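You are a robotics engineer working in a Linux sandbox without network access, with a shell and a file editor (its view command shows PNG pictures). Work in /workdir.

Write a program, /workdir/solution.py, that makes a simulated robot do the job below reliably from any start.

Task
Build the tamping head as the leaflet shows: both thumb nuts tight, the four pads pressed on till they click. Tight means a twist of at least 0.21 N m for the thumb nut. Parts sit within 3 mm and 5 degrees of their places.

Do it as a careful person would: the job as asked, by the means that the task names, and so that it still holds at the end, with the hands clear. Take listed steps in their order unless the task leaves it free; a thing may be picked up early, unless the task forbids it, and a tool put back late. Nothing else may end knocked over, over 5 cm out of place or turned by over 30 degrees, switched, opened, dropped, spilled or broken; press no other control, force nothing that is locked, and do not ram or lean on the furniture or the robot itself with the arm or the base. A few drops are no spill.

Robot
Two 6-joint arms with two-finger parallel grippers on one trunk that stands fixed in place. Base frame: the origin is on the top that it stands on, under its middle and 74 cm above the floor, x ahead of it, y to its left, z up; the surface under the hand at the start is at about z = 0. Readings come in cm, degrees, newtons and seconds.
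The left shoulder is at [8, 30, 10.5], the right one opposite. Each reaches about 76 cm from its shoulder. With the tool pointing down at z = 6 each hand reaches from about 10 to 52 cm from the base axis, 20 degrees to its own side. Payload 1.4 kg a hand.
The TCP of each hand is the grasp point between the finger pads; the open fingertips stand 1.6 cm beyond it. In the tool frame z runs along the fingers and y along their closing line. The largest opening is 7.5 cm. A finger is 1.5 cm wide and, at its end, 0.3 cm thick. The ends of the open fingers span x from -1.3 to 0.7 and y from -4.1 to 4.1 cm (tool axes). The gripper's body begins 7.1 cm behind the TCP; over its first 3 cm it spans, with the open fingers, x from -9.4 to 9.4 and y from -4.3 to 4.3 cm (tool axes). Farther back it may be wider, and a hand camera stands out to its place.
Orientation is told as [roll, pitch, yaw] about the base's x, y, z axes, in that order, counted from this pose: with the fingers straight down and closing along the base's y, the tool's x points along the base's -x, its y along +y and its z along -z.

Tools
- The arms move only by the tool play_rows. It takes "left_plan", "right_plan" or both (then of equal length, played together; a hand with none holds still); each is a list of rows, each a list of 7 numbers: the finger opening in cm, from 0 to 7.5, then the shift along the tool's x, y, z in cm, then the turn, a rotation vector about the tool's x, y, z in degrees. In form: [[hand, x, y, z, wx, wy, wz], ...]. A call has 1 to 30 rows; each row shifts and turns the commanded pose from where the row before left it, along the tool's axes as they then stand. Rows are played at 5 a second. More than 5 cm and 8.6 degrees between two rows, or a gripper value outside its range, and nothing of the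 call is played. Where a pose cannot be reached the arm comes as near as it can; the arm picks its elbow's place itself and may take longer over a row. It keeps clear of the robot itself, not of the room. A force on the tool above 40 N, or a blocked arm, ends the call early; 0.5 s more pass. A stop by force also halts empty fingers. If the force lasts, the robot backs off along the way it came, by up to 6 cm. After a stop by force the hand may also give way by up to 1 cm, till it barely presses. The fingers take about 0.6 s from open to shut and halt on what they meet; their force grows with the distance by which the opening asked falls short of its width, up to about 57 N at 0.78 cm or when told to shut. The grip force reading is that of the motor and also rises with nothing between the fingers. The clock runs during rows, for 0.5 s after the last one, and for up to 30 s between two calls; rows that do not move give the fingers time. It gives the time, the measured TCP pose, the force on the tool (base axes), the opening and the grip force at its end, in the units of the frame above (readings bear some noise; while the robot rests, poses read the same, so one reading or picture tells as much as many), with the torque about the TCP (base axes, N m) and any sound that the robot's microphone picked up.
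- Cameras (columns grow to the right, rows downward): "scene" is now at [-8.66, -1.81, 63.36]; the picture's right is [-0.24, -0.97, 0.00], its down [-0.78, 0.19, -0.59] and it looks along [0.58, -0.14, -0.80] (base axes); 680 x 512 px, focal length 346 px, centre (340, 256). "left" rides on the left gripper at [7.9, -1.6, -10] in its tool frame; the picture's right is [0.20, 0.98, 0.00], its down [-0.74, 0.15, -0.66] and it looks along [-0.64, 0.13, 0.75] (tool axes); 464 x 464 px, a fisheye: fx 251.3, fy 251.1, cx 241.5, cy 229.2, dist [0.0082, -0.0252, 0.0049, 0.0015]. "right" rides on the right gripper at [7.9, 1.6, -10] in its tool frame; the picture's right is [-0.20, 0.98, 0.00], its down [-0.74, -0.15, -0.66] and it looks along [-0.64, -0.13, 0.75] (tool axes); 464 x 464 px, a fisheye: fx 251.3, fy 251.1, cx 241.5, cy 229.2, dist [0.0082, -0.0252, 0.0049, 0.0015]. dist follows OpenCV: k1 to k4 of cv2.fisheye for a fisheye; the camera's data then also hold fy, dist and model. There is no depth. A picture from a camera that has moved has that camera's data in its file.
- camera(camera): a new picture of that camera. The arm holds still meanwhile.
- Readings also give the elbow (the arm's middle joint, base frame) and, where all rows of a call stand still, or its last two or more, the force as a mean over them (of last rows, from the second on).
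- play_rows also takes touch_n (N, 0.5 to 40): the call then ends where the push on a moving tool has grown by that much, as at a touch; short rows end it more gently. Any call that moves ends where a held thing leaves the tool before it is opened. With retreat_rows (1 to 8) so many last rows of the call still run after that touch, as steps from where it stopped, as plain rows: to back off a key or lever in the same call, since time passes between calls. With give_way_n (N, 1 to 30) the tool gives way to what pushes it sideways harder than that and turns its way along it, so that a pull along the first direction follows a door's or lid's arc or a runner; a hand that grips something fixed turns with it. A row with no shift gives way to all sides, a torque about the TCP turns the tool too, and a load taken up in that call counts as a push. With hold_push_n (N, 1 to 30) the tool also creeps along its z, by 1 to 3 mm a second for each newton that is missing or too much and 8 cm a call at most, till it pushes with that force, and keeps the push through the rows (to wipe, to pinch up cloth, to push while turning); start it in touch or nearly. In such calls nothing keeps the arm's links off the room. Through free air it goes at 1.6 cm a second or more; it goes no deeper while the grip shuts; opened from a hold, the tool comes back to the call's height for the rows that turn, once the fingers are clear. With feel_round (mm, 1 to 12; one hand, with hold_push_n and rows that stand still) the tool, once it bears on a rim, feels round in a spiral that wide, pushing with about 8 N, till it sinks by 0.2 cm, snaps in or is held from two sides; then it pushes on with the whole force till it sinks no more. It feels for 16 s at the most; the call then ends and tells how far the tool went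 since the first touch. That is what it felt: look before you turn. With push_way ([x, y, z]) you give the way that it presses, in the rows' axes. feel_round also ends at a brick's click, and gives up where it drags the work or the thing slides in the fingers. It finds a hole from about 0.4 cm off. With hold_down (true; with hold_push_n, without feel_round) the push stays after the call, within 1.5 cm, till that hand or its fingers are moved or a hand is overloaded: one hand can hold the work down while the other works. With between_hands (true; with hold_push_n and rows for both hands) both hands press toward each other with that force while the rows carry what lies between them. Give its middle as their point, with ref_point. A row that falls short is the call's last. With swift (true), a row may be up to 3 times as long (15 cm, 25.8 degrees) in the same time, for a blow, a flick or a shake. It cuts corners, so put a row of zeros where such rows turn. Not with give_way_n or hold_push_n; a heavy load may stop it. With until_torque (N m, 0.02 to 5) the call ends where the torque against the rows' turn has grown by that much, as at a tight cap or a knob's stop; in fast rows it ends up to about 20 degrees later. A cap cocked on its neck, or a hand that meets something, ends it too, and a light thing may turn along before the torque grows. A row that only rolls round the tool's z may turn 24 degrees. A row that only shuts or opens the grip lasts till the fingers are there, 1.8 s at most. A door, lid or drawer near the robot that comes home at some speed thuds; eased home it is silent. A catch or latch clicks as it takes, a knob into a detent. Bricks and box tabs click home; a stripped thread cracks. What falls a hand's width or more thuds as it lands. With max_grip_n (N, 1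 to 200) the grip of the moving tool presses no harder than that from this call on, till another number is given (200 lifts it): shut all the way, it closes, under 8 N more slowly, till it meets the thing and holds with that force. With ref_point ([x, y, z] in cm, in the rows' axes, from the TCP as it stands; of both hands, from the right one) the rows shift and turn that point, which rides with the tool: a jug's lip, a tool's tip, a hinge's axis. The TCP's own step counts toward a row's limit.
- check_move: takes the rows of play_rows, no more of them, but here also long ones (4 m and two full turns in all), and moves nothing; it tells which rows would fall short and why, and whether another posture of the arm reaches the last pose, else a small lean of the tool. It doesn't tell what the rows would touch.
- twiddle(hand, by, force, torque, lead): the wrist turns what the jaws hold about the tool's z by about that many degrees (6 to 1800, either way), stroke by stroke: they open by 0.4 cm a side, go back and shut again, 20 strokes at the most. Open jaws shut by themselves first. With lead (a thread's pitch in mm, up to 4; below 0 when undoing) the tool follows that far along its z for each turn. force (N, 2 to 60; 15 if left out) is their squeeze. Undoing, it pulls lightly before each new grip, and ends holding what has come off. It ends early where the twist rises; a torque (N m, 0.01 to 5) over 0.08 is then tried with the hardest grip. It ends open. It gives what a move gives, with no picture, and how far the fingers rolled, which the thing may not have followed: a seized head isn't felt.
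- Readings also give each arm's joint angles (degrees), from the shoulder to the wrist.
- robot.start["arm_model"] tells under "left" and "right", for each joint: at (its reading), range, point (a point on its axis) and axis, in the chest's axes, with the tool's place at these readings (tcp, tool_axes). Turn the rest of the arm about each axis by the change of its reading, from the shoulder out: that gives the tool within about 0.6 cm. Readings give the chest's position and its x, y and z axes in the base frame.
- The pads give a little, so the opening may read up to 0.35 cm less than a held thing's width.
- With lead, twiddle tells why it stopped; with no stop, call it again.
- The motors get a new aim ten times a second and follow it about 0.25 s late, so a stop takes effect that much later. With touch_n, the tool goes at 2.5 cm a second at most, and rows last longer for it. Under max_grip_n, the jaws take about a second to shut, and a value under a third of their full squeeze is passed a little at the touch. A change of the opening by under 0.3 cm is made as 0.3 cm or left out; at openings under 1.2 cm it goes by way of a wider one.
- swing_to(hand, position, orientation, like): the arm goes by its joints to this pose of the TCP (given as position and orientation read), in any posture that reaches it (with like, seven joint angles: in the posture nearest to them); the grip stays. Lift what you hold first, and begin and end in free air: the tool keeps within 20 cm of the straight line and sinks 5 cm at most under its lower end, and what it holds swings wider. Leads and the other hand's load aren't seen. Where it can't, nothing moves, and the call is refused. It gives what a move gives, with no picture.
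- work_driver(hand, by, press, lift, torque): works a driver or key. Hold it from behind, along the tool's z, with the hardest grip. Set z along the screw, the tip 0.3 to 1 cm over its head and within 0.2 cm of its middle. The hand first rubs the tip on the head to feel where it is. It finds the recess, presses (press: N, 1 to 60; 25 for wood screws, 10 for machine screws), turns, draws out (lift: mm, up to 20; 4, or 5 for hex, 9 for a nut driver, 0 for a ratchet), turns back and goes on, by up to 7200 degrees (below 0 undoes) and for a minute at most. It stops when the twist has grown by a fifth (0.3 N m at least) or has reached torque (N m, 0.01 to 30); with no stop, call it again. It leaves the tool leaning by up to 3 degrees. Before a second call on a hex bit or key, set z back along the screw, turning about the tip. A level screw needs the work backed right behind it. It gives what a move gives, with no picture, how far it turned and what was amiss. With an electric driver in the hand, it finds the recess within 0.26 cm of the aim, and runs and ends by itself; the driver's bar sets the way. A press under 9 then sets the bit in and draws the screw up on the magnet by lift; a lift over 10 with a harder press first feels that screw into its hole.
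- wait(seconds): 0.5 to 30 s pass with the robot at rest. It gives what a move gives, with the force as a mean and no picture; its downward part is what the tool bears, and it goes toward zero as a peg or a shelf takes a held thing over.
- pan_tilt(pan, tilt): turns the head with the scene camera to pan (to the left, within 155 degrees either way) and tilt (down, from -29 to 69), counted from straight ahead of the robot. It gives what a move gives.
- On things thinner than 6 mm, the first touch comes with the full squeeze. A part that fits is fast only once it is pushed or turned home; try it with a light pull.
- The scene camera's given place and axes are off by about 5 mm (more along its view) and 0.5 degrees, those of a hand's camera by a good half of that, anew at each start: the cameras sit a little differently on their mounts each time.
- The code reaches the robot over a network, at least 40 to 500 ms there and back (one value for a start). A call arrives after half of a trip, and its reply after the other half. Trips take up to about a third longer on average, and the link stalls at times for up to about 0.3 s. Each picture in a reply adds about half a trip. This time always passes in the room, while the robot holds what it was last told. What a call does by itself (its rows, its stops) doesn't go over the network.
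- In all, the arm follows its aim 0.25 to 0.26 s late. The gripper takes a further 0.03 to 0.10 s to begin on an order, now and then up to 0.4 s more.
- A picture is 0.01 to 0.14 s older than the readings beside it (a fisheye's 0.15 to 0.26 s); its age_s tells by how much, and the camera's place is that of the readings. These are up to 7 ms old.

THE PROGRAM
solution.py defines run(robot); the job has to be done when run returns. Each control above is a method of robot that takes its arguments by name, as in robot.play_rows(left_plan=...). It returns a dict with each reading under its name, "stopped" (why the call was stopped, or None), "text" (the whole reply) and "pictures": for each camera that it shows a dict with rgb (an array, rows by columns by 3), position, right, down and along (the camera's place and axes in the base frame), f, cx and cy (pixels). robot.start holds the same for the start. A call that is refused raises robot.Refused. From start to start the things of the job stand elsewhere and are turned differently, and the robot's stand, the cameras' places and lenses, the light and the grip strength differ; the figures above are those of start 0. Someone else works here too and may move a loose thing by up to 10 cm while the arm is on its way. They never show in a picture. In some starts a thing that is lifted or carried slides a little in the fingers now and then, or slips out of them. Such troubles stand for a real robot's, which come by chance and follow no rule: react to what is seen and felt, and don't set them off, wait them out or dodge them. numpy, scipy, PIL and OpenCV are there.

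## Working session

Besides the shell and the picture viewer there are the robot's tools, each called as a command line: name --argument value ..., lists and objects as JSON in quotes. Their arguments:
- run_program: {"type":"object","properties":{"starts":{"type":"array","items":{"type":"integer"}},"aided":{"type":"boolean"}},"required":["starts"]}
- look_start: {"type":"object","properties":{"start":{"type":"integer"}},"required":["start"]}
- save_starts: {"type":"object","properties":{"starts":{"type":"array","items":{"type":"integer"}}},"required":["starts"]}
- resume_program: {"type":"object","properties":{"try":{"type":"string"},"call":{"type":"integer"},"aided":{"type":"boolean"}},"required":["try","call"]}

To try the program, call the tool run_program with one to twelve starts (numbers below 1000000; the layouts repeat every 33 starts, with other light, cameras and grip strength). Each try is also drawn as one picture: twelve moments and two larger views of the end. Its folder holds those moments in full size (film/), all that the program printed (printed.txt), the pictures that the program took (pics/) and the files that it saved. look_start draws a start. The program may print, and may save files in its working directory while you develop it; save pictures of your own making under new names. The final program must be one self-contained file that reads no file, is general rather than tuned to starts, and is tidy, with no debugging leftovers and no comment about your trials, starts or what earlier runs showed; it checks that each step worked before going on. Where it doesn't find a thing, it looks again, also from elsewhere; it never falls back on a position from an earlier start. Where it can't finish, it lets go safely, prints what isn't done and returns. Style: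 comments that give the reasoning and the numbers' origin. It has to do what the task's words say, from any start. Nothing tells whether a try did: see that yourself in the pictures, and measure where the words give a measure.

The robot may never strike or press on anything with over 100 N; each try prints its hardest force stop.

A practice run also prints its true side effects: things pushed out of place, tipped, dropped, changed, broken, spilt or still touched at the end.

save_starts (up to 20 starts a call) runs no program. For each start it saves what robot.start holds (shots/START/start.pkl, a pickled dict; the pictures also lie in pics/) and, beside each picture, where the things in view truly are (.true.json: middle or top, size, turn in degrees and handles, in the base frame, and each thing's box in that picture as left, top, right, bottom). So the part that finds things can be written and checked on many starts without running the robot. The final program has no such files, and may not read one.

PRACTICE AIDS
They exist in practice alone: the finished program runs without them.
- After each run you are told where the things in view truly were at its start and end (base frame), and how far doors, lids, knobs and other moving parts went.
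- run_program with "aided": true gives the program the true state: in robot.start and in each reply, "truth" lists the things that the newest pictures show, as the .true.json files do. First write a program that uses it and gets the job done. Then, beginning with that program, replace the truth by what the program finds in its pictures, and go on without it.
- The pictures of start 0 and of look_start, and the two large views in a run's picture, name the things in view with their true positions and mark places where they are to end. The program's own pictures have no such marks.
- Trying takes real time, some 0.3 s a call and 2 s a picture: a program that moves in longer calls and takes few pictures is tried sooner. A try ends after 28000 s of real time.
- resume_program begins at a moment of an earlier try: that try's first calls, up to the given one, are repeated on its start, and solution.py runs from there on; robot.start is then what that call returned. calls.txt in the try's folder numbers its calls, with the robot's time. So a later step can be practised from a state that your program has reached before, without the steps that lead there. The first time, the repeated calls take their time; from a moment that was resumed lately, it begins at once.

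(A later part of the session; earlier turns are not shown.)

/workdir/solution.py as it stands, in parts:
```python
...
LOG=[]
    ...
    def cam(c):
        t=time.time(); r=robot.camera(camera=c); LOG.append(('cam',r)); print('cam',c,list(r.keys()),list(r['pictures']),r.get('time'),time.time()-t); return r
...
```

View /workdir/v/a.png

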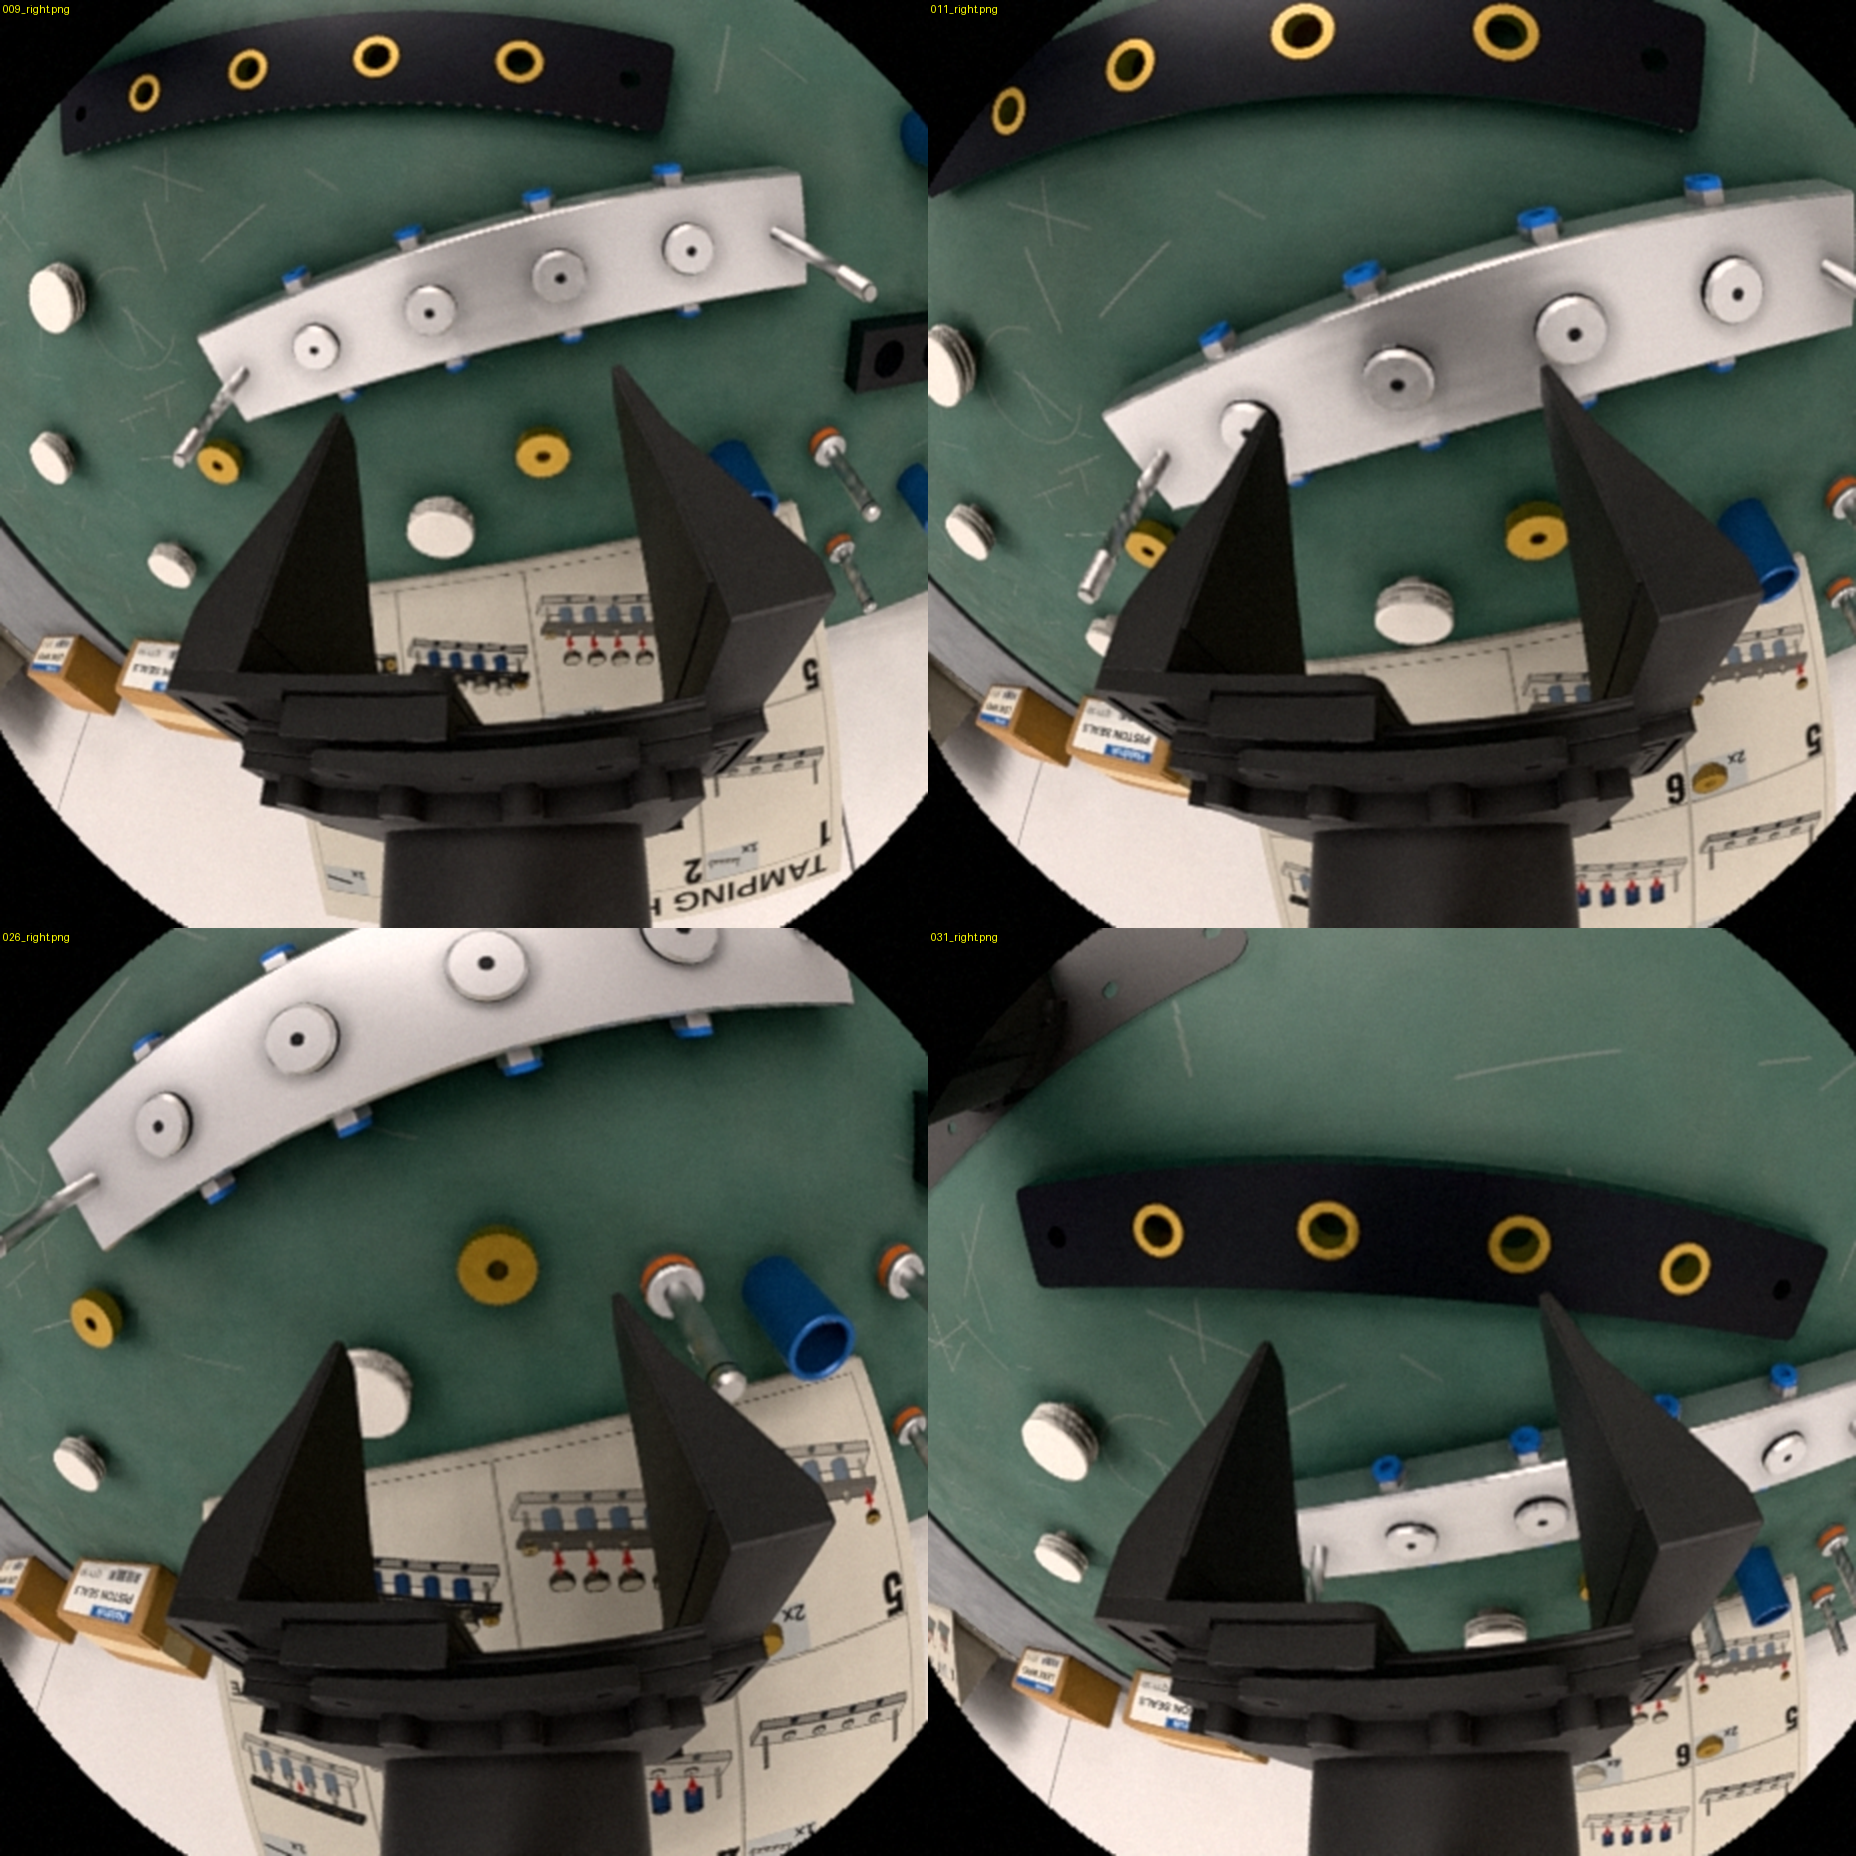

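View /workdir/v/b.png

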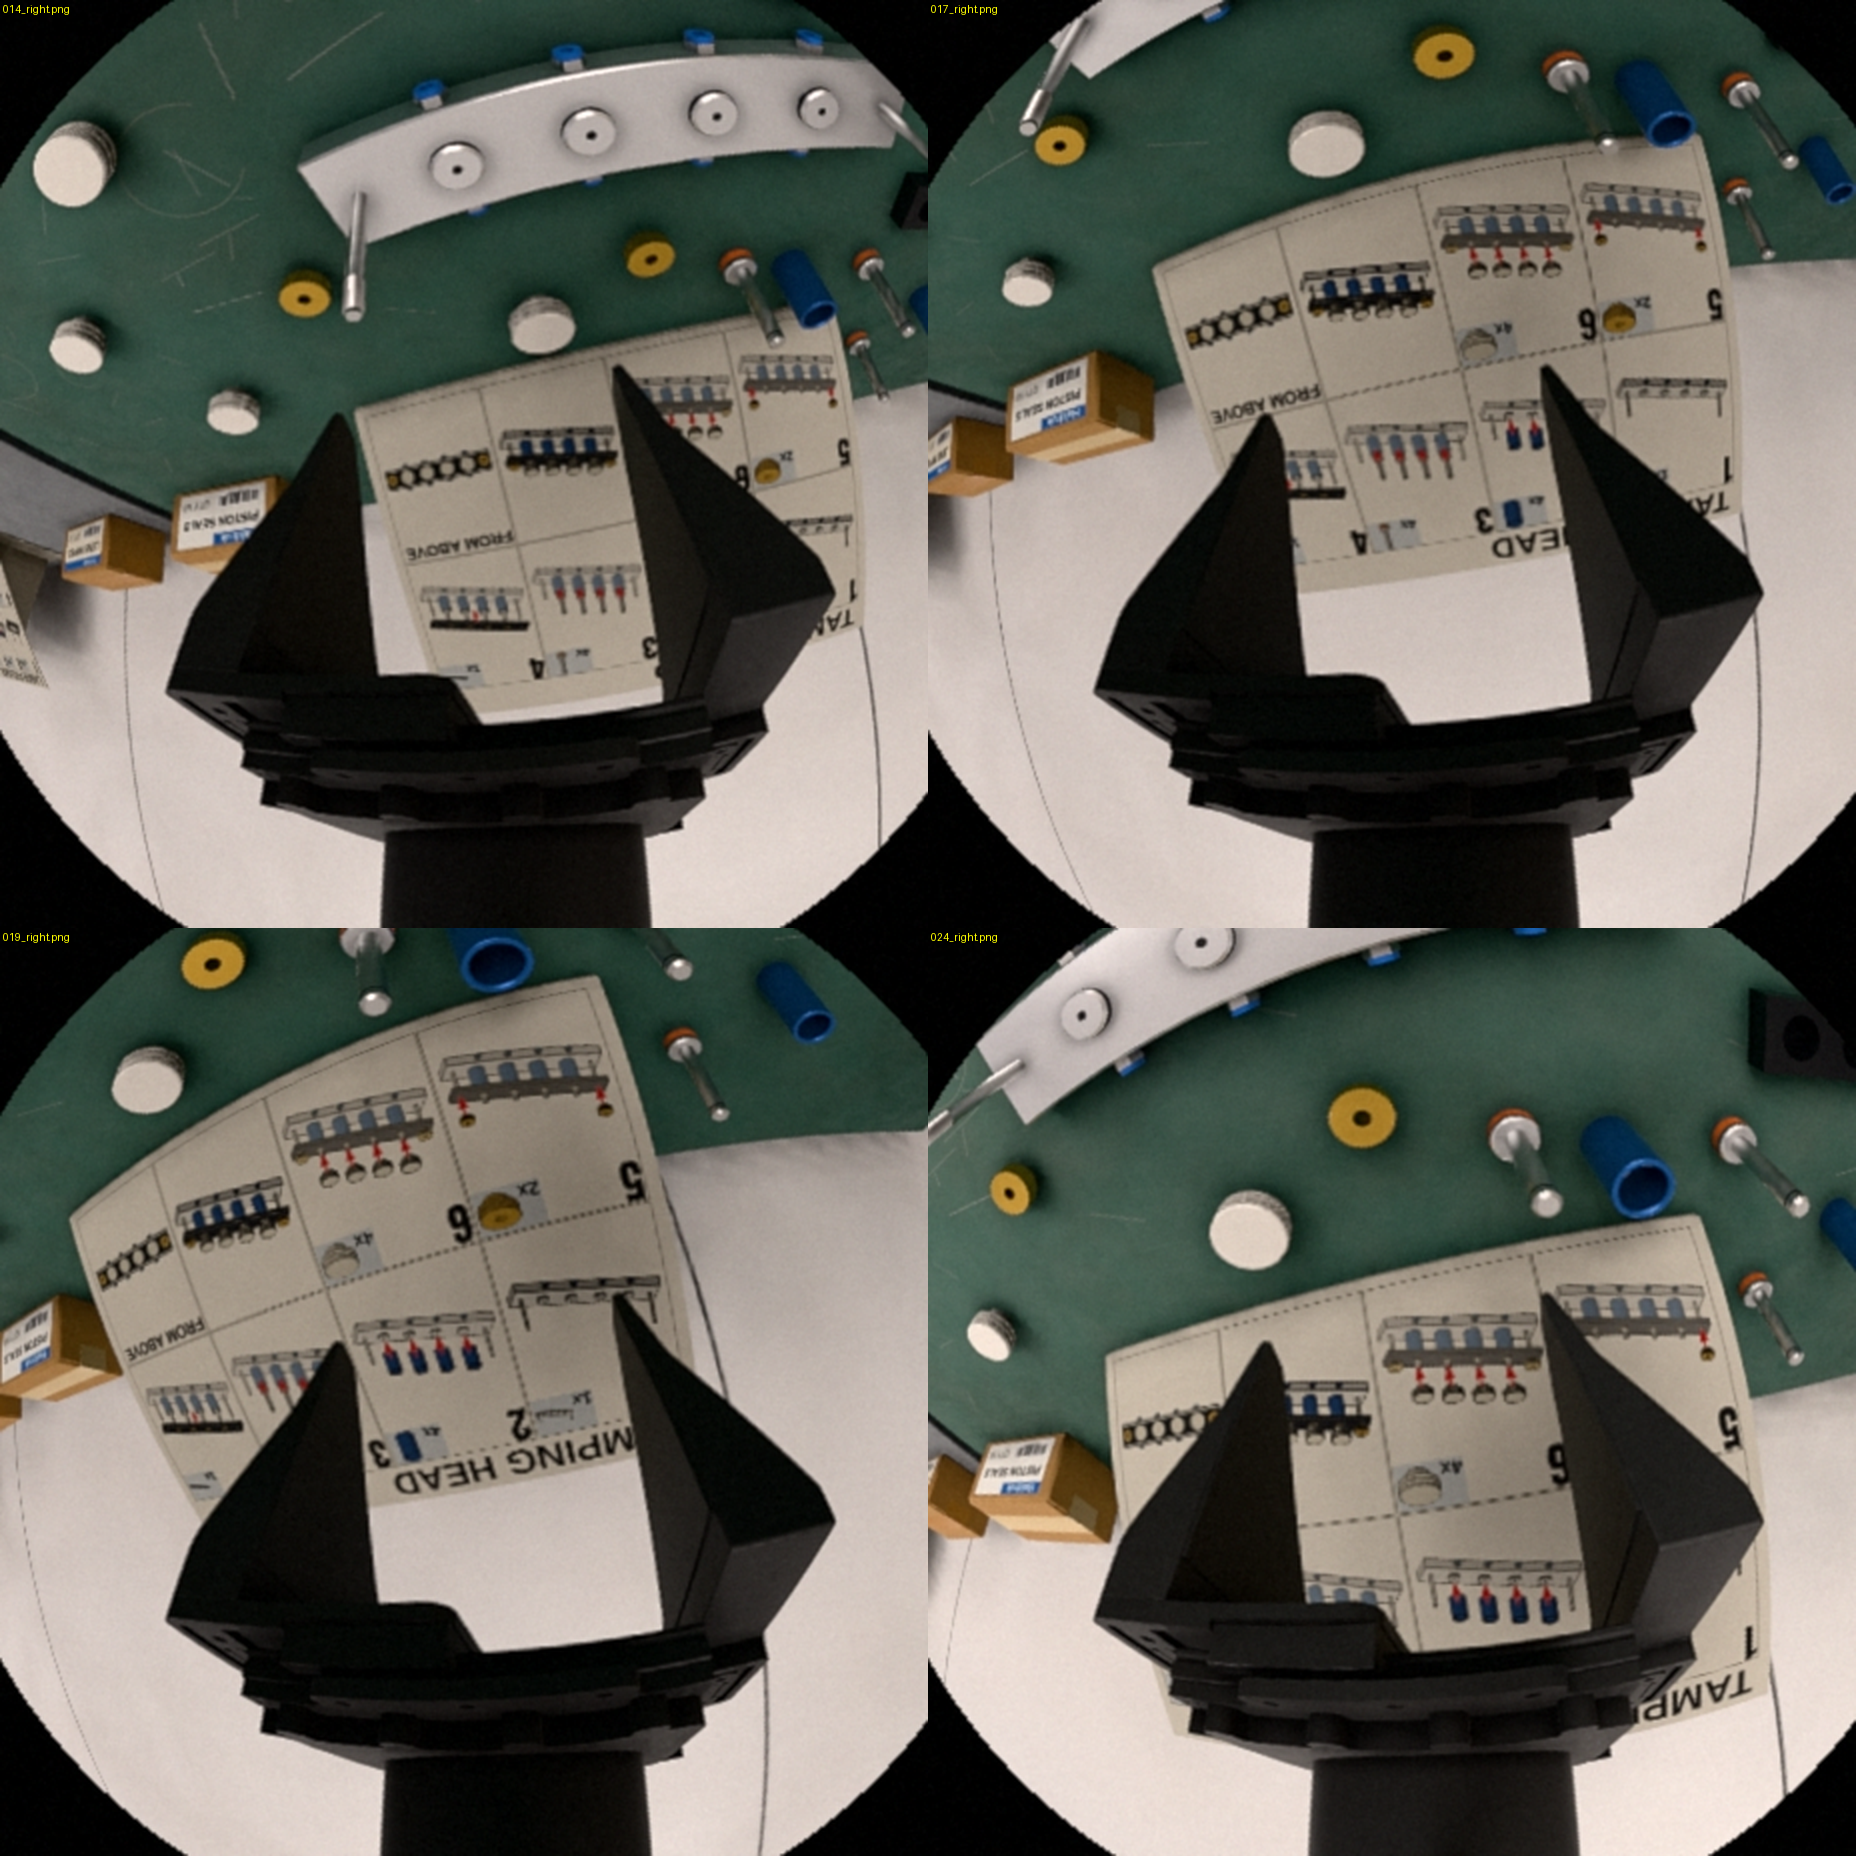

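```bash
cd /workdir; mkdir -p src; cat > src/kin.py <<'EOF'
import numpy as np, pickle, time
from scipy.spatial.transform import Rotation as Rot
R0=np.diag([-1.,1,-1])
def Rof(o): return Rot.from_euler('xyz',o,degrees=True).as_matrix()@R0
def oof(R): return Rot.from_matrix(R@R0).as_euler('xyz',degrees=True)
def rv2R(v):
    return Rot.from_rotvec(v).as_matrix()
def R2rv(R): return Rot.from_matrix(R).as_rotvec()
def pose(R,p):
    T=np.eye(4);T[:3,:3]=R;T[:3,3]=p;return T
def inv(T): return pose(T[:3,:3].T,-T[:3,:3].T@T[:3,3])
J=[0,1,3,4,5,6]
class Kin:
    def __init__(s,start,h):
        m=start['arm_model'][h]; c=np.array(start['chest position'])
        s.at=np.array(m['at'])[J]; s.rng=np.array(m['range'])[J]
        s.pt=np.array(m['point'])[J]+c; s.ax=np.array(m['axis'])[J]; s.ax/=np.linalg.norm(s.ax,axis=1)[:,None]
        s.T0=pose(Rot.from_matrix(np.array(m['tool_axes']).T).as_matrix(),np.array(m['tcp'])+c)
    def fk(s,q,jac=False):
        T=np.eye(4);P=[];A=[]
        for i in range(6):
            P.append(T[:3,:3]@s.pt[i]+T[:3,3]);A.append(T[:3,:3]@s.ax[i])
            R=rv2R(s.ax[i]*np.radians(q[i]-s.at[i])); T=T@pose(R,s.pt[i]-R@s.pt[i])
        T=T@s.T0
        if not jac: return T
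        A=np.array(A);P=np.array(P)
        return T,np.vstack([np.cross(A,T[:3,3]-P).T,A.T])
    def ik(s,T,q0):
        q=np.array(q0,float)
        for i in range(40):
            F,Jm=s.fk(q,True)
            e=np.r_[T[:3,3]-F[:3,3],R2rv(T[:3,:3]@F[:3,:3].T)]
            if np.abs(e).max()<1e-6: break
            d=np.degrees(np.linalg.solve(Jm.T@Jm+1e-6*np.eye(6),Jm.T@e)); q+=d*min(1,20/np.abs(d).max())
        return q
def tool(r,h): return pose(Rof(r[h+'_orientation']),r[h+'_position'])
def joints(r,h): return np.array(r[h+'_joint angles'])[J]
def row(A,B,gap):
    D=inv(A)@B
    return [float(gap),*map(float,D[:3,3]),*map(float,np.degrees(R2rv(D[:3,:3])))]
EOF
cat > t.py <<'EOF'
import sys; sys.path.insert(0,'src')
from kin import *
np.set_printoptions(precision=2,suppress=True,linewidth=150)
s=pickle.load(open('shots/0/start.pkl','rb')); K=Kin(s,'right')
L=pickle.load(open('runs/004_start0/log.pkl','rb'))
for t,r in L:
    if t=='move':
        T=tool(r,'right'); q=joints(r,'right'); print(q,K.ik(T,q)-q)
# max height for given radius & pitch
for pitch in [0,-10,-20,-30,-45,-60]:
    out=[]
    for rad in range(10,70,5):
        ok=[]
        q=K.at
        for z in np.arange(0,35,0.5):
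            T=pose(Rof([0,pitch,0]),[6+rad,-30,z]); q=K.ik(T,K.at)
            if np.abs(K.fk(q)-T).max()<1e-3 and (q>K.rng[:,0]).all() and (q<K.rng[:,1]).all(): ok.append(z)
        out.append(f'{rad}:{ok[0]}-{ok[-1]}' if ok else f'{rad}:-')
    print(pitch,*out)
EOF
python3 t.py
cat src/kin.py - > solution.py <<'EOF'
np.set_printoptions(precision=2,suppress=True,linewidth=170)
def run(robot):
    h='right';K=Kin(robot.start,h);LOG=[]
    r=robot.swing_to(hand=h,position=[33,-15,13],orientation=[0,-15,0]); print(r['text'])
    C=pose(Rof([0,-15,0]),[33,-15,13]); qc=K.ik(C,joints(r,h)); q0=qc.copy()
    def show(r,tag):
        q=K.ik(tool(r,h),joints(r,h)); LOG.append((qc.copy(),q,r))
        print(tag,'cmd',qc-q0,'q',q-q0,'err',q-qc,'F',r[h+'_contact_force'],r['time'])
    show(r,'swing')
    for i in range(2): show(robot.wait(seconds=1),'wait')
    for d,n in [(0.3,12),(-0.3,24),(0.3,12)]:
        for i in range(n):
            qn=qc+d*np.array([.5,.5,.5,1,1,1]); Tn=K.fk(qn)
            r=robot.play_rows(right_plan=[row(C,Tn,7.5)]); C=Tn; qc=qn; show(r,'step')
        show(robot.wait(seconds=1),'wait')
    pickle.dump(LOG,open('log.pkl','wb'))
EOF
```

```text
[ 0.6 25.4 68.  86.  89.3 -0.1] [-0.   -0.01  0.01  0.   -0.    0.01]
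[ 5.8 23.3 69.1 87.2 89.3  4.8] [0.06 0.   0.02 0.01 0.03 0.07]
[28.4 19.3 78.9 83.1 89.5 27.1] [ 0.01 -0.06  0.    0.01  0.09  0.01]
[25.7 17.4 96.5 68.2 90.1 28.1] [ 0.08 -0.    0.01  0.    0.02  0.07]
[24.9 16.1 80.4 79.8 90.2 25.1] [ 0.04 -0.07 -0.02  0.03  0.02 -0.  ]
[ 18.8 -14.4 108.2  60.4  98.1  16.7] [ 0.04  0.02 -0.12  0.08  0.06  0.03]
[ 26.8  -4.   93.5  52.7 106.6  19.4] [ 0.    0.06 -0.03  0.06  0.04 -0.01]
[ 38.1  23.9  58.2  61.  113.8  30.3] [0.03 0.01 0.01 0.03 0.01 0.06]
[10.2  3.5 84.3 55.1 99.9  9.7] [ 0.05 -0.05 -0.03  0.04  0.07  0.13]
[26.  38.8 44.  85.7 95.8 23.4] [ 0.03  0.   -0.14  0.09  0.04  0.02]
[22.8 40.8 58.  81.8 90.2 23.7] [-0.03 -0.15  0.14 -0.07  0.01 -0.02]
[22.7 41.9 51.  86.2 89.8 23.4] [ 0.09 -0.03  0.02  0.06  0.02 -0.  ]
[26.5  1.  92.4 87.4 89.5 26.2] [ 0.07 -0.05  0.03 -0.02  0.01  0.08]
[ 30.2  -4.8 125.   62.3  89.5  30. ] [ 0.02  0.   -0.04  0.07  0.08  0.1 ]
[ 31.1  -8.4 101.   84.1  89.7  31.3] [-0.07 -0.02 -0.01  0.08 -0.06  0.01]
0 10:0.0-14.5 15:0.0-16.5 20:0.0-17.5 25:0.0-17.5 30:0.0-16.5 35:0.0-14.5 40:0.0-11.0 45:0.0-5.0 50:- 55:- 60:- 65:-
-10 10:0.0-16.5 15:0.0-19.5 20:0.0-21.0 25:0.0-21.5 30:0.0-21.0 35:0.0-19.5 40:0.0-17.0 45:0.0-12.5 50:0.0-4.5 55:- 60:- 65:-
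-20 10:0.0-19.0 15:0.0-22.5 20:0.0-24.5 25:0.0-25.5 30:0.0-25.5 35:0.0-25.0 40:0.0-22.5 45:0.0-19.0 50:0.0-13.5 55:0.0-2.5 60:- 65:-
-30 10:0.0-22.5 15:0.0-26.5 20:0.0-29.0 25:0.0-30.0 30:0.0-30.5 35:0.0-30.0 40:0.0-28.0 45:0.0-25.0 50:0.0-20.0 55:0.0-13.0 60:0.0-1.0 65:-
-45 10:6.5-29.0 15:0.0-33.0 20:0.0-34.5 25:0.0-34.5 30:0.0-34.5 35:0.0-34.5 40:0.0-34.5 45:0.0-33.0 50:0.0-29.0 55:0.0-24.0 60:0.0-17.0 65:0.0-6.0
-60 10:15.5-34.5 15:10.0-34.5 20:3.5-34.5 25:2.0-34.5 30:0.0-34.5 35:0.0-34.5 40:0.0-34.5 45:0.0-34.5 50:0.0-34.5 55:0.0-33.0 60:0.0-28.0 65:0.0-21.0
```

run_program --starts '[0]'

```text
start 0: the program ran to its end; ended at 54 s after 54 calls; force stops 0; side effects: none; picture: runs/005_start0/film.png
truly, at the start (base frame, cm): air manifold middle [32.7, -12.9, 5.0], turned -88.0 degrees; cylinder barrel middle [27.3, 13.0, 2.5], turned 71.0 degrees; piston rod middle [46.0, -6.0, 3.8], turned -93.0 degrees; cylinder barrel middle [24.7, 20.1, 2.5], turned -67.0 degrees; piston rod middle [59.8, 10.8, 3.8], turned -145.0 degrees; cylinder barrel middle [47.6, -0.9, 2.5], turned -129.0 degrees; piston rod middle [19.9, 14.7, 3.8], turned -167.0 degrees; cylinder barrel middle [54.3, 17.6, 2.5], turned -174.0 degrees; piston rod middle [47.6, 6.5, 3.8], turned -158.0 degrees; guide plate middle [19.9, -17.8, 0.6], turned -110.0 degrees; tamping pad middle [47.4, -44.7, 1.3], turned 23.0 degrees; tamping pad middle [34.1, -49.2, 1.3], turned -152.0 degrees; tamping pad middle [47.4, -20.1, 1.3], turned -72.0 degrees; tamping pad middle [24.1, -38.0, 1.3], turned 120.0 degrees; thumb nut middle [38.9, -32.8, 0.9], turned 21.0 degrees; thumb nut middle [43.2, -12.7, 0.9], turned 131.0 degrees
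truly, at the end (base frame, cm): air manifold middle [32.7, -12.9, 5.0], turned -88.0 degrees; cylinder barrel middle [27.3, 13.0, 2.5], turned 71.0 degrees; piston rod middle [46.0, -6.0, 3.8], turned -93.0 degrees; cylinder barrel middle [24.7, 20.1, 2.5], turned -67.0 degrees; piston rod middle [59.8, 10.8, 3.8], turned -145.0 degrees; cylinder barrel middle [47.6, -0.9, 2.5], turned -129.0 degrees; piston rod middle [19.9, 14.7, 3.8], turned -167.0 degrees; cylinder barrel middle [54.3, 17.6, 2.5], turned -174.0 degrees; piston rod middle [47.6, 6.5, 3.8], turned -158.0 degrees; guide plate middle [19.9, -17.8, 0.6], turned -110.0 degrees; tamping pad middle [47.4, -44.7, 1.3], turned 23.0 degrees; tamping pad middle [34.1, -49.2, 1.3], turned -152.0 degrees; tamping pad middle [47.4, -20.1, 1.3], turned -72.0 degrees; tamping pad middle [24.1, -38.0, 1.3], turned 120.0 degrees; thumb nut middle [38.9, -32.8, 0.9], turned 21.0 degrees; thumb nut middle [43.2, -12.7, 0.9], turned 131.0 degrees
9, -1.6] 36.8
step cmd [-1.5 -1.5 -1.5 -3.  -3.  -3. ] q [-0.95 -0.56 -0.04 -2.44 -2.05 -2.15] err [0.55 0.94 1.46 0.56 0.95 0.85] F [-0.6, 0.5, -2.8] 37.8
step cmd [-1.65 -1.65 -1.65 -3.3  -3.3  -3.3 ] q [-0.99 -0.54 -0.43 -2.6  -2.46 -2.54] err [0.66 1.11 1.22 0.7  0.84 0.76] F [0.1, 1.2, -2.2] 38.7
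step cmd [-1.8 -1.8 -1.8 -3.6 -3.6 -3.6] q [-1.14 -0.53 -0.84 -2.75 -2.72 -2.84] err [0.66 1.27 0.96 0.85 0.88 0.76] F [-0.8, 0.8, -2.9] 39.8
wait cmd [-1.8 -1.8 -1.8 -3.6 -3.6 -3.6] q [-1.32 -0.63 -0.79 -2.89 -2.95 -3.14] err [0.48 1.17 1.01 0.71 0.65 0.46] F [0.8, 1.1, -2.3] 41.5
step cmd [-1.65 -1.65 -1.65 -3.3  -3.3  -3.3 ] q [-1.3  -0.67 -0.79 -2.95 -2.9  -3.13] err [0.35 0.98 0.86 0.35 0.4  0.17] F [-0.2, 1.6, -1.8] 42.4
step cmd [-1.5 -1.5 -1.5 -3.  -3.  -3. ] q [-1.27 -0.64 -0.81 -2.91 -2.8  -3.09] err [ 0.23  0.86  0.69  0.09  0.2  -0.09] F [-0.5, 0.0, -2.9] 43.4
step cmd [-1.35 -1.35 -1.35 -2.7  -2.7  -2.7 ] q [-1.29 -0.63 -0.84 -2.88 -2.77 -3.02] err [ 0.06  0.72  0.51 -0.18 -0.07 -0.32] F [2.2, 1.0, 0.0] 44.3
step cmd [-1.2 -1.2 -1.2 -2.4 -2.4 -2.4] q [-1.26 -0.64 -0.83 -2.88 -2.77 -2.99] err [-0.06  0.56  0.37 -0.48 -0.37 -0.59] F [0.4, 1.7, 0.6] 45.2
step cmd [-1.05 -1.05 -1.05 -2.1  -2.1  -2.1 ] q [-1.11 -0.54 -0.96 -2.65 -2.78 -2.72] err [-0.06  0.51  0.09 -0.55 -0.68 -0.62] F [1.9, -0.6, -0.5] 46.1
step cmd [-0.9 -0.9 -0.9 -1.8 -1.8 -1.8] q [-1.1  -0.56 -0.92 -2.55 -2.73 -2.41] err [-0.2   0.34 -0.02 -0.75 -0.93 -0.61] F [2.3, 1.1, 0.8] 47.0
step cmd [-0.75 -0.75 -0.75 -1.5  -1.5  -1.5 ] q [-0.95 -0.59 -0.88 -2.28 -2.09 -2.06] err [-0.2   0.16 -0.13 -0.78 -0.59 -0.56] F [2.0, 0.3, -0.1] 48.0
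step cmd [-0.6 -0.6 -0.6 -1.2 -1.2 -1.2] q [-0.97 -0.6  -0.84 -2.16 -1.99 -1.86] err [-0.37  0.   -0.24 -0.96 -0.79 -0.66] F [1.7, 0.4, 0.7] 48.9
step cmd [-0.45 -0.45 -0.45 -0.9  -0.9  -0.9 ] q [-0.92 -0.58 -0.82 -1.82 -1.68 -1.68] err [-0.47 -0.13 -0.37 -0.92 -0.78 -0.78] F [2.1, -0.5, 0.7] 49.8
step cmd [-0.3 -0.3 -0.3 -0.6 -0.6 -0.6] q [-0.87 -0.59 -0.82 -1.14 -1.66 -1.54] err [-0.57 -0.29 -0.52 -0.54 -1.06 -0.94] F [1.0, 0.5, 0.8] 50.8
step cmd [-0.15 -0.15 -0.15 -0.3  -0.3  -0.3 ] q [-0.72 -0.63 -0.74 -0.9  -1.1  -1.08] err [-0.57 -0.48 -0.59 -0.6  -0.8  -0.78] F [0.1, 0.0, 0.9] 51.7
step cmd [0. 0. 0. 0. 0. 0.] q [-0.51 -0.56 -0.73 -0.45 -0.71 -0.71] err [-0.51 -0.56 -0.73 -0.45 -0.71 -0.71] F [0.3, -0.9, 0.3] 52.7
wait cmd [0. 0. 0. 0. 0. 0.] q [-0.47 -0.55 -0.71 -0.33 -0.63 -0.56] err [-0.47 -0.55 -0.71 -0.33 -0.63 -0.56] F [1.1, -0.2, 1.8] 54.4
```

```bash
cd /workdir; pip list 2>/dev/null | head -40; grep -v "^\(left\|chest\|head\)" runs/005_start0/printed.txt | sed 's/ q \[[^]]*\]//' | head -48 | cut -c1-130
```

```text
time: 1.2
right_position: [32.44, -15.12, 13.24]
right_orientation: [0.2, -12.3, 3.2]
right_contact_force: [3.3, 1.8, 1.6]
right_wrist_torque: [0.01, 0.06, 0.01]
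right_finger_gap: 7.49
right_gripper_force: 0.0
right_joint angles: [28.7, 5.1, 0.0, 96.6, 67.1, 95.1, 25.0]
right_elbow: [9.81, -27.9, 36.8]
swing cmd [0. 0. 0. 0. 0. 0.] err [-0.45  0.9  -1.6   2.66 -2.16 -3.33] F [3.3, 1.8, 1.6] 1.2
wait cmd [0. 0. 0. 0. 0. 0.] err [-0.18  0.92 -0.79  0.64 -0.91 -0.46] F [3.2, 1.4, 1.8] 2.9
wait cmd [0. 0. 0. 0. 0. 0.] err [-0.17  0.9  -0.77  0.64 -0.91 -0.46] F [4.6, 2.2, 2.4] 4.6
step cmd [0.15 0.15 0.15 0.3  0.3  0.3 ] err [-0.24  0.7  -0.85  0.32 -0.77 -0.78] F [2.9, 1.3, 1.9] 5.5
step cmd [0.3 0.3 0.3 0.6 0.6 0.6] err [-0.35  0.61 -0.73  0.13 -0.89 -0.79] F [3.9, 0.3, 1.0] 6.4
step cmd [0.45 0.45 0.45 0.9  0.9  0.9 ] err [-0.3   0.49 -0.88 -0.13 -0.66 -0.7 ] F [3.6, 0.5, 1.9] 7.3
step cmd [0.6 0.6 0.6 1.2 1.2 1.2] err [-0.29  0.29 -0.41 -0.48 -0.66 -0.49] F [3.1, 0.6, 1.6] 8.3
step cmd [0.75 0.75 0.75 1.5  1.5  1.5 ] err [-0.41  0.13 -0.51 -0.74 -0.83 -0.55] F [1.8, -0.1, 1.5] 9.2
step cmd [0.9 0.9 0.9 1.8 1.8 1.8] err [-0.24 -0.02 -0.54 -0.72 -0.58 -0.38] F [2.8, -0.2, 1.0] 10.1
step cmd [1.05 1.05 1.05 2.1  2.1  2.1 ] err [-0.24 -0.14 -0.3  -0.92 -0.61 -0.28] F [3.2, 1.3, 2.4] 11.0
step cmd [1.2 1.2 1.2 2.4 2.4 2.4] err [-0.2  -0.3  -0.41 -0.43 -0.74 -0.2 ] F [0.6, -1.6, -0.1] 11.9
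step cmd [1.35 1.35 1.35 2.7  2.7  2.7 ] err [-0.3  -0.41 -0.56 -0.49 -0.75 -0.5 ] F [1.6, -0.6, 2.1] 12.9
step cmd [1.5 1.5 1.5 3.  3.  3. ] err [-0.26 -0.56 -0.71 -0.57 -0.73 -0.39] F [-0.9, -1.1, 1.3] 13.8
step cmd [1.65 1.65 1.65 3.3  3.3  3.3 ] err [-0.34 -0.65 -0.78 -0.78 -0.71 -0.29] F [0.4, -0.9, 1.6] 14.7
step cmd [1.8 1.8 1.8 3.6 3.6 3.6] err [-0.27 -0.87 -0.5  -0.88 -0.67 -0.59] F [0.7, -1.0, 2.5] 15.6
wait cmd [1.8 1.8 1.8 3.6 3.6 3.6] err [-0.27 -0.8  -0.51 -0.81 -0.64 -0.57] F [1.2, -0.6, 2.4] 17.3
step cmd [1.65 1.65 1.65 3.3  3.3  3.3 ] err [-0.13 -0.66 -0.32 -0.53 -0.34 -0.29] F [-1.1, -0.7, 1.0] 18.3
step cmd [1.5 1.5 1.5 3.  3.  3. ] err [-0.03 -0.51 -0.24 -0.15 -0.03  0.07] F [1.0, 0.0, 1.3] 19.2
step cmd [1.35 1.35 1.35 2.7  2.7  2.7 ] err [ 0.07 -0.35 -0.11  0.14  0.26  0.31] F [0.5, -0.1, 0.4] 20.1
step cmd [1.2 1.2 1.2 2.4 2.4 2.4] err [ 0.13 -0.25  0.1   0.37  0.46  0.52] F [0.2, 0.8, 0.8] 21.0
step cmd [1.05 1.05 1.05 2.1  2.1  2.1 ] err [ 0.23 -0.13  0.28  0.52  0.72  0.75] F [0.5, 0.3, 0.7] 21.9
step cmd [0.9 0.9 0.9 1.8 1.8 1.8] err [0.35 0.02 0.43 0.73 0.74 0.6 ] F [-1.7, -1.2, -0.8] 22.9
step cmd [0.75 0.75 0.75 1.5  1.5  1.5 ] err [0.43 0.15 0.65 0.77 0.72 0.51] F [-2.7, 0.5, -1.8] 23.8
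step cmd [0.6 0.6 0.6 1.2 1.2 1.2] err [0.55 0.31 0.71 0.77 0.83 0.54] F [-1.4, -0.2, -0.6] 24.7
step cmd [0.45 0.45 0.45 0.9  0.9  0.9 ] err [0.57 0.47 0.83 0.72 0.88 0.76] F [-1.7, 0.2, -2.7] 25.6
step cmd [0.3 0.3 0.3 0.6 0.6 0.6] err [0.45 0.62 0.72 1.   0.75 0.56] F [-2.5, -1.4, -1.9] 26.6
step cmd [0.15 0.15 0.15 0.3  0.3  0.3 ] err [0.62 0.76 0.82 0.74 0.8  0.71] F [0.6, 1.6, -1.0] 27.5
step cmd [0. 0. 0. 0. 0. 0.] err [0.46 0.88 0.93 0.69 0.77 0.56] F [-1.3, 0.6, -2.0] 28.4
step cmd [-0.15 -0.15 -0.15 -0.3  -0.3  -0.3 ] err [0.51 0.97 0.77 0.93 0.74 0.42] F [-1.1, -0.6, -2.4] 29.3
step cmd [-0.3 -0.3 -0.3 -0.6 -0.6 -0.6] err [0.62 1.15 0.78 1.1  0.82 0.65] F [-1.3, 1.0, -2.8] 30.2
step cmd [-0.45 -0.45 -0.45 -0.9  -0.9  -0.9 ] err [0.68 0.91 0.91 0.71 0.77 0.73] F [0.4, 0.6, -1.1] 31.2
step cmd [-0.6 -0.6 -0.6 -1.2 -1.2 -1.2] err [0.53 0.92 1.08 0.59 0.71 0.68] F [-0.1, 1.7, -1.7] 32.1
step cmd [-0.75 -0.75 -0.75 -1.5  -1.5  -1.5 ] err [0.48 1.06 1.02 0.7  0.65 0.54] F [-0.1, -0.5, -2.4] 33.0
step cmd [-0.9 -0.9 -0.9 -1.8 -1.8 -1.8] err [0.48 1.21 1.06 0.9  0.74 0.47] F [-0.4, 0.7, -3.5] 33.9
step cmd [-1.05 -1.05 -1.05 -2.1  -2.1  -2.1 ] err [0.43 1.1  1.16 0.73 0.62 0.59] F [0.2, 1.5, -3.0] 35.0
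step cmd [-1.2 -1.2 -1.2 -2.4 -2.4 -2.4] err [0.51 1.14 1.21 0.66 0.87 0.46] F [-0.7, 1.6, -2.5] 35.9
step cmd [-1.35 -1.35 -1.35 -2.7  -2.7  -2.7 ] err [0.36 0.88 1.42 0.42 0.72 0.66] F [0.0, 0.9, -1.6] 36.8
step cmd [-1.5 -1.5 -1.5 -3.  -3.  -3. ] err [0.55 0.94 1.46 0.56 0.95 0.85] F [-0.6, 0.5, -2.8] 37.8
step cmd [-1.65 -1.65 -1.65 -3.3  -3.3  -3.3 ] err [0.66 1.11 1.22 0.7  0.84 0.76] F [0.1, 1.2, -2.2] 38.7
```

```bash
cd /workdir; cat > src/cam.py <<'EOF'
import cv2
class Cam:
    def __init__(s,pic):
        s.T=pose(Rot.from_matrix(np.c_[pic['right'],pic['down'],pic['along']]).as_matrix(),pic['position'])
        s.f=np.array([pic['f'],pic.get('fy',pic['f'])]); s.c=np.array([pic['cx'],pic['cy']])-0.5
        s.k=pic.get('dist'); s.rgb=pic['rgb']
    def px(s,P):
        P=np.asarray(P,float)
        if s.k is None: return P[...,:2]/P[...,2:]*s.f+s.c
        r=np.hypot(P[...,0],P[...,1])+1e-12; t=np.arctan2(r,P[...,2]); k=s.k; t2=t*t
        td=t*(1+t2*(k[0]+t2*(k[1]+t2*(k[2]+t2*k[3]))))
        return P[...,:2]*(td/r)[...,None]*s.f+s.c
    def ray(s,uv):
        m=(np.asarray(uv,float)-s.c)/s.f
        if s.k is None:
            d=np.concatenate([m,np.ones_like(m[...,:1])],-1); return d/np.linalg.norm(d,axis=-1,keepdims=True)
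        td=np.linalg.norm(m,axis=-1)+1e-12; t=td.copy(); k=s.k
        for i in range(8):
            t2=t*t; t=td/(1+t2*(k[0]+t2*(k[1]+t2*(k[2]+t2*k[3]))))
        return np.concatenate([m*(np.sin(t)/td)[...,None],np.cos(t)[...,None]],-1)
def tf(T,P): return np.asarray(P,float)@T[:3,:3].T+T[:3,3]
def Rz(a): return rv2R([0,0,np.radians(a)])
def rectify(c,T,z,xr,yr,ppc):
    """top view of plane z of an object whose pose in the camera is T"""
    x=np.arange(xr[0],xr[1],1/ppc);y=np.arange(yr[1],yr[0],-1/ppc)
    X,Y=np.meshgrid(x,y);P=np.stack([X,Y,np.full_like(X,z)],-1)
    uv=c.px(tf(T,P)).astype(np.float32)
    return cv2.remap(c.rgb,uv[...,0],uv[...,1],cv2.INTER_CUBIC)
EOF
cat > dev.py <<'EOF'
exec(open('/workdir/src/kin.py').read()); exec(open('/workdir/src/cam.py').read())
from PIL import Image
np.set_printoptions(precision=2,suppress=True,linewidth=170)
def save(a,f): Image.fromarray(a).save(f)
EOF
cat > t.py <<'EOF'
from dev import *
from scipy.optimize import least_squares
L=pickle.load(open('runs/004_start0/log.pkl','rb'))
C=[Cam(r['pictures']['right']) for t,r in L if t=='cam']
# hand-picked features (2x montage px): holes -1.5..1.5, corners, stud tips and feet
obs={1:{'h0':(314,350),'h1':(429,313),'h2':(560,278),'h3':(691,251),'c0-':(199,341),'c0+':(249,421),'c1-':(801,176),'c1+':(806,283),'t0':(181,459),'t1':(869,293),'f0':(243,372),'f1':(776,233)},
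2:{'h0':(1246-928,432),'h1':(1397-928,385),'h2':(1574-928,334),'h3':(1738-928,294),'c0-':(1103-928,417),'c0+':(1173-928,508),'t0':(1088-928,595),'f0':(1162-928,456),'f1':(1828-928,264)},
3:{'h0':(457,170),'h1':(591,135),'h2':(717,117),'h3':(822,111),'c0-':(299,168),'c0+':(356,248),'t0':(353,314),'f0':(360,195)},
8:{'h0':(158,1127-928),'h1':(297,1039-928),'h2':(486,963-928),'c0-':(49,1151-928),'c0+':(105,1250-928),'c1+':(853,1002-928),'f0':(93,1180-928)}}
M=pose(Rz(92),[32.7,-12.9,0])
def model(g):
    pitch,w,hs,st,H=g
    d={f'h{i}':[(i-1.5)*pitch,0,hs] for i in range(4)}
    for i,sx in enumerate([-1,1]):
        d[f'c{i}-']=[sx*15.5,w/2,H];d[f'c{i}+']=[sx*15.5,-w/2,H];d[f't{i}']=[sx*st,0,9.9];d[f'f{i}']=[sx*st,0,H]
    return d
def poses(x): return {k:inv(C[k].T@pose(rv2R(x[5+6*j:8+6*j]),x[8+6*j:11+6*j]))@M for j,k in enumerate(obs)}
def res(x):
    d=model(x[:5]);P=poses(x);o=[]
    for k in obs:
        for n,uv in obs[k].items(): o+=list(C[k].px(tf(P[k],d[n]))-(np.array(uv)/2-0.25))
    return np.array(o)
s=least_squares(res,np.r_[5.5,5.2,2.5,14,2,np.zeros(24)])
print(s.x[:5],np.std(s.fun)); P=poses(s.x)
for j,k in enumerate(obs):
    Tt=M@inv(P[k]); print(k,np.degrees(R2rv(Tt[:3,:3]@C[k].T[:3,:3].T)),Tt[:3,3]-C[k].T[:3,3])
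save(np.vstack([rectify(C[k],P[k],s.x[4],(-17,17),(-4,4),40) for k in obs]),'v/a.png')
EOF
python3 t.py
```

```text
[ 6.06  5.57  3.08 13.87  2.47] 0.40323125627346074
1 [-0.92  1.09 -3.71] [ 0.21  0.62 -0.05]
2 [-1.19  1.7  -4.75] [-0.06  0.71  0.24]
3 [ 1.71  2.11 -4.23] [-0.47  0.8   0.18]
8 [-0.95  0.29 -4.66] [ 0.25  0.8  -0.01]
```

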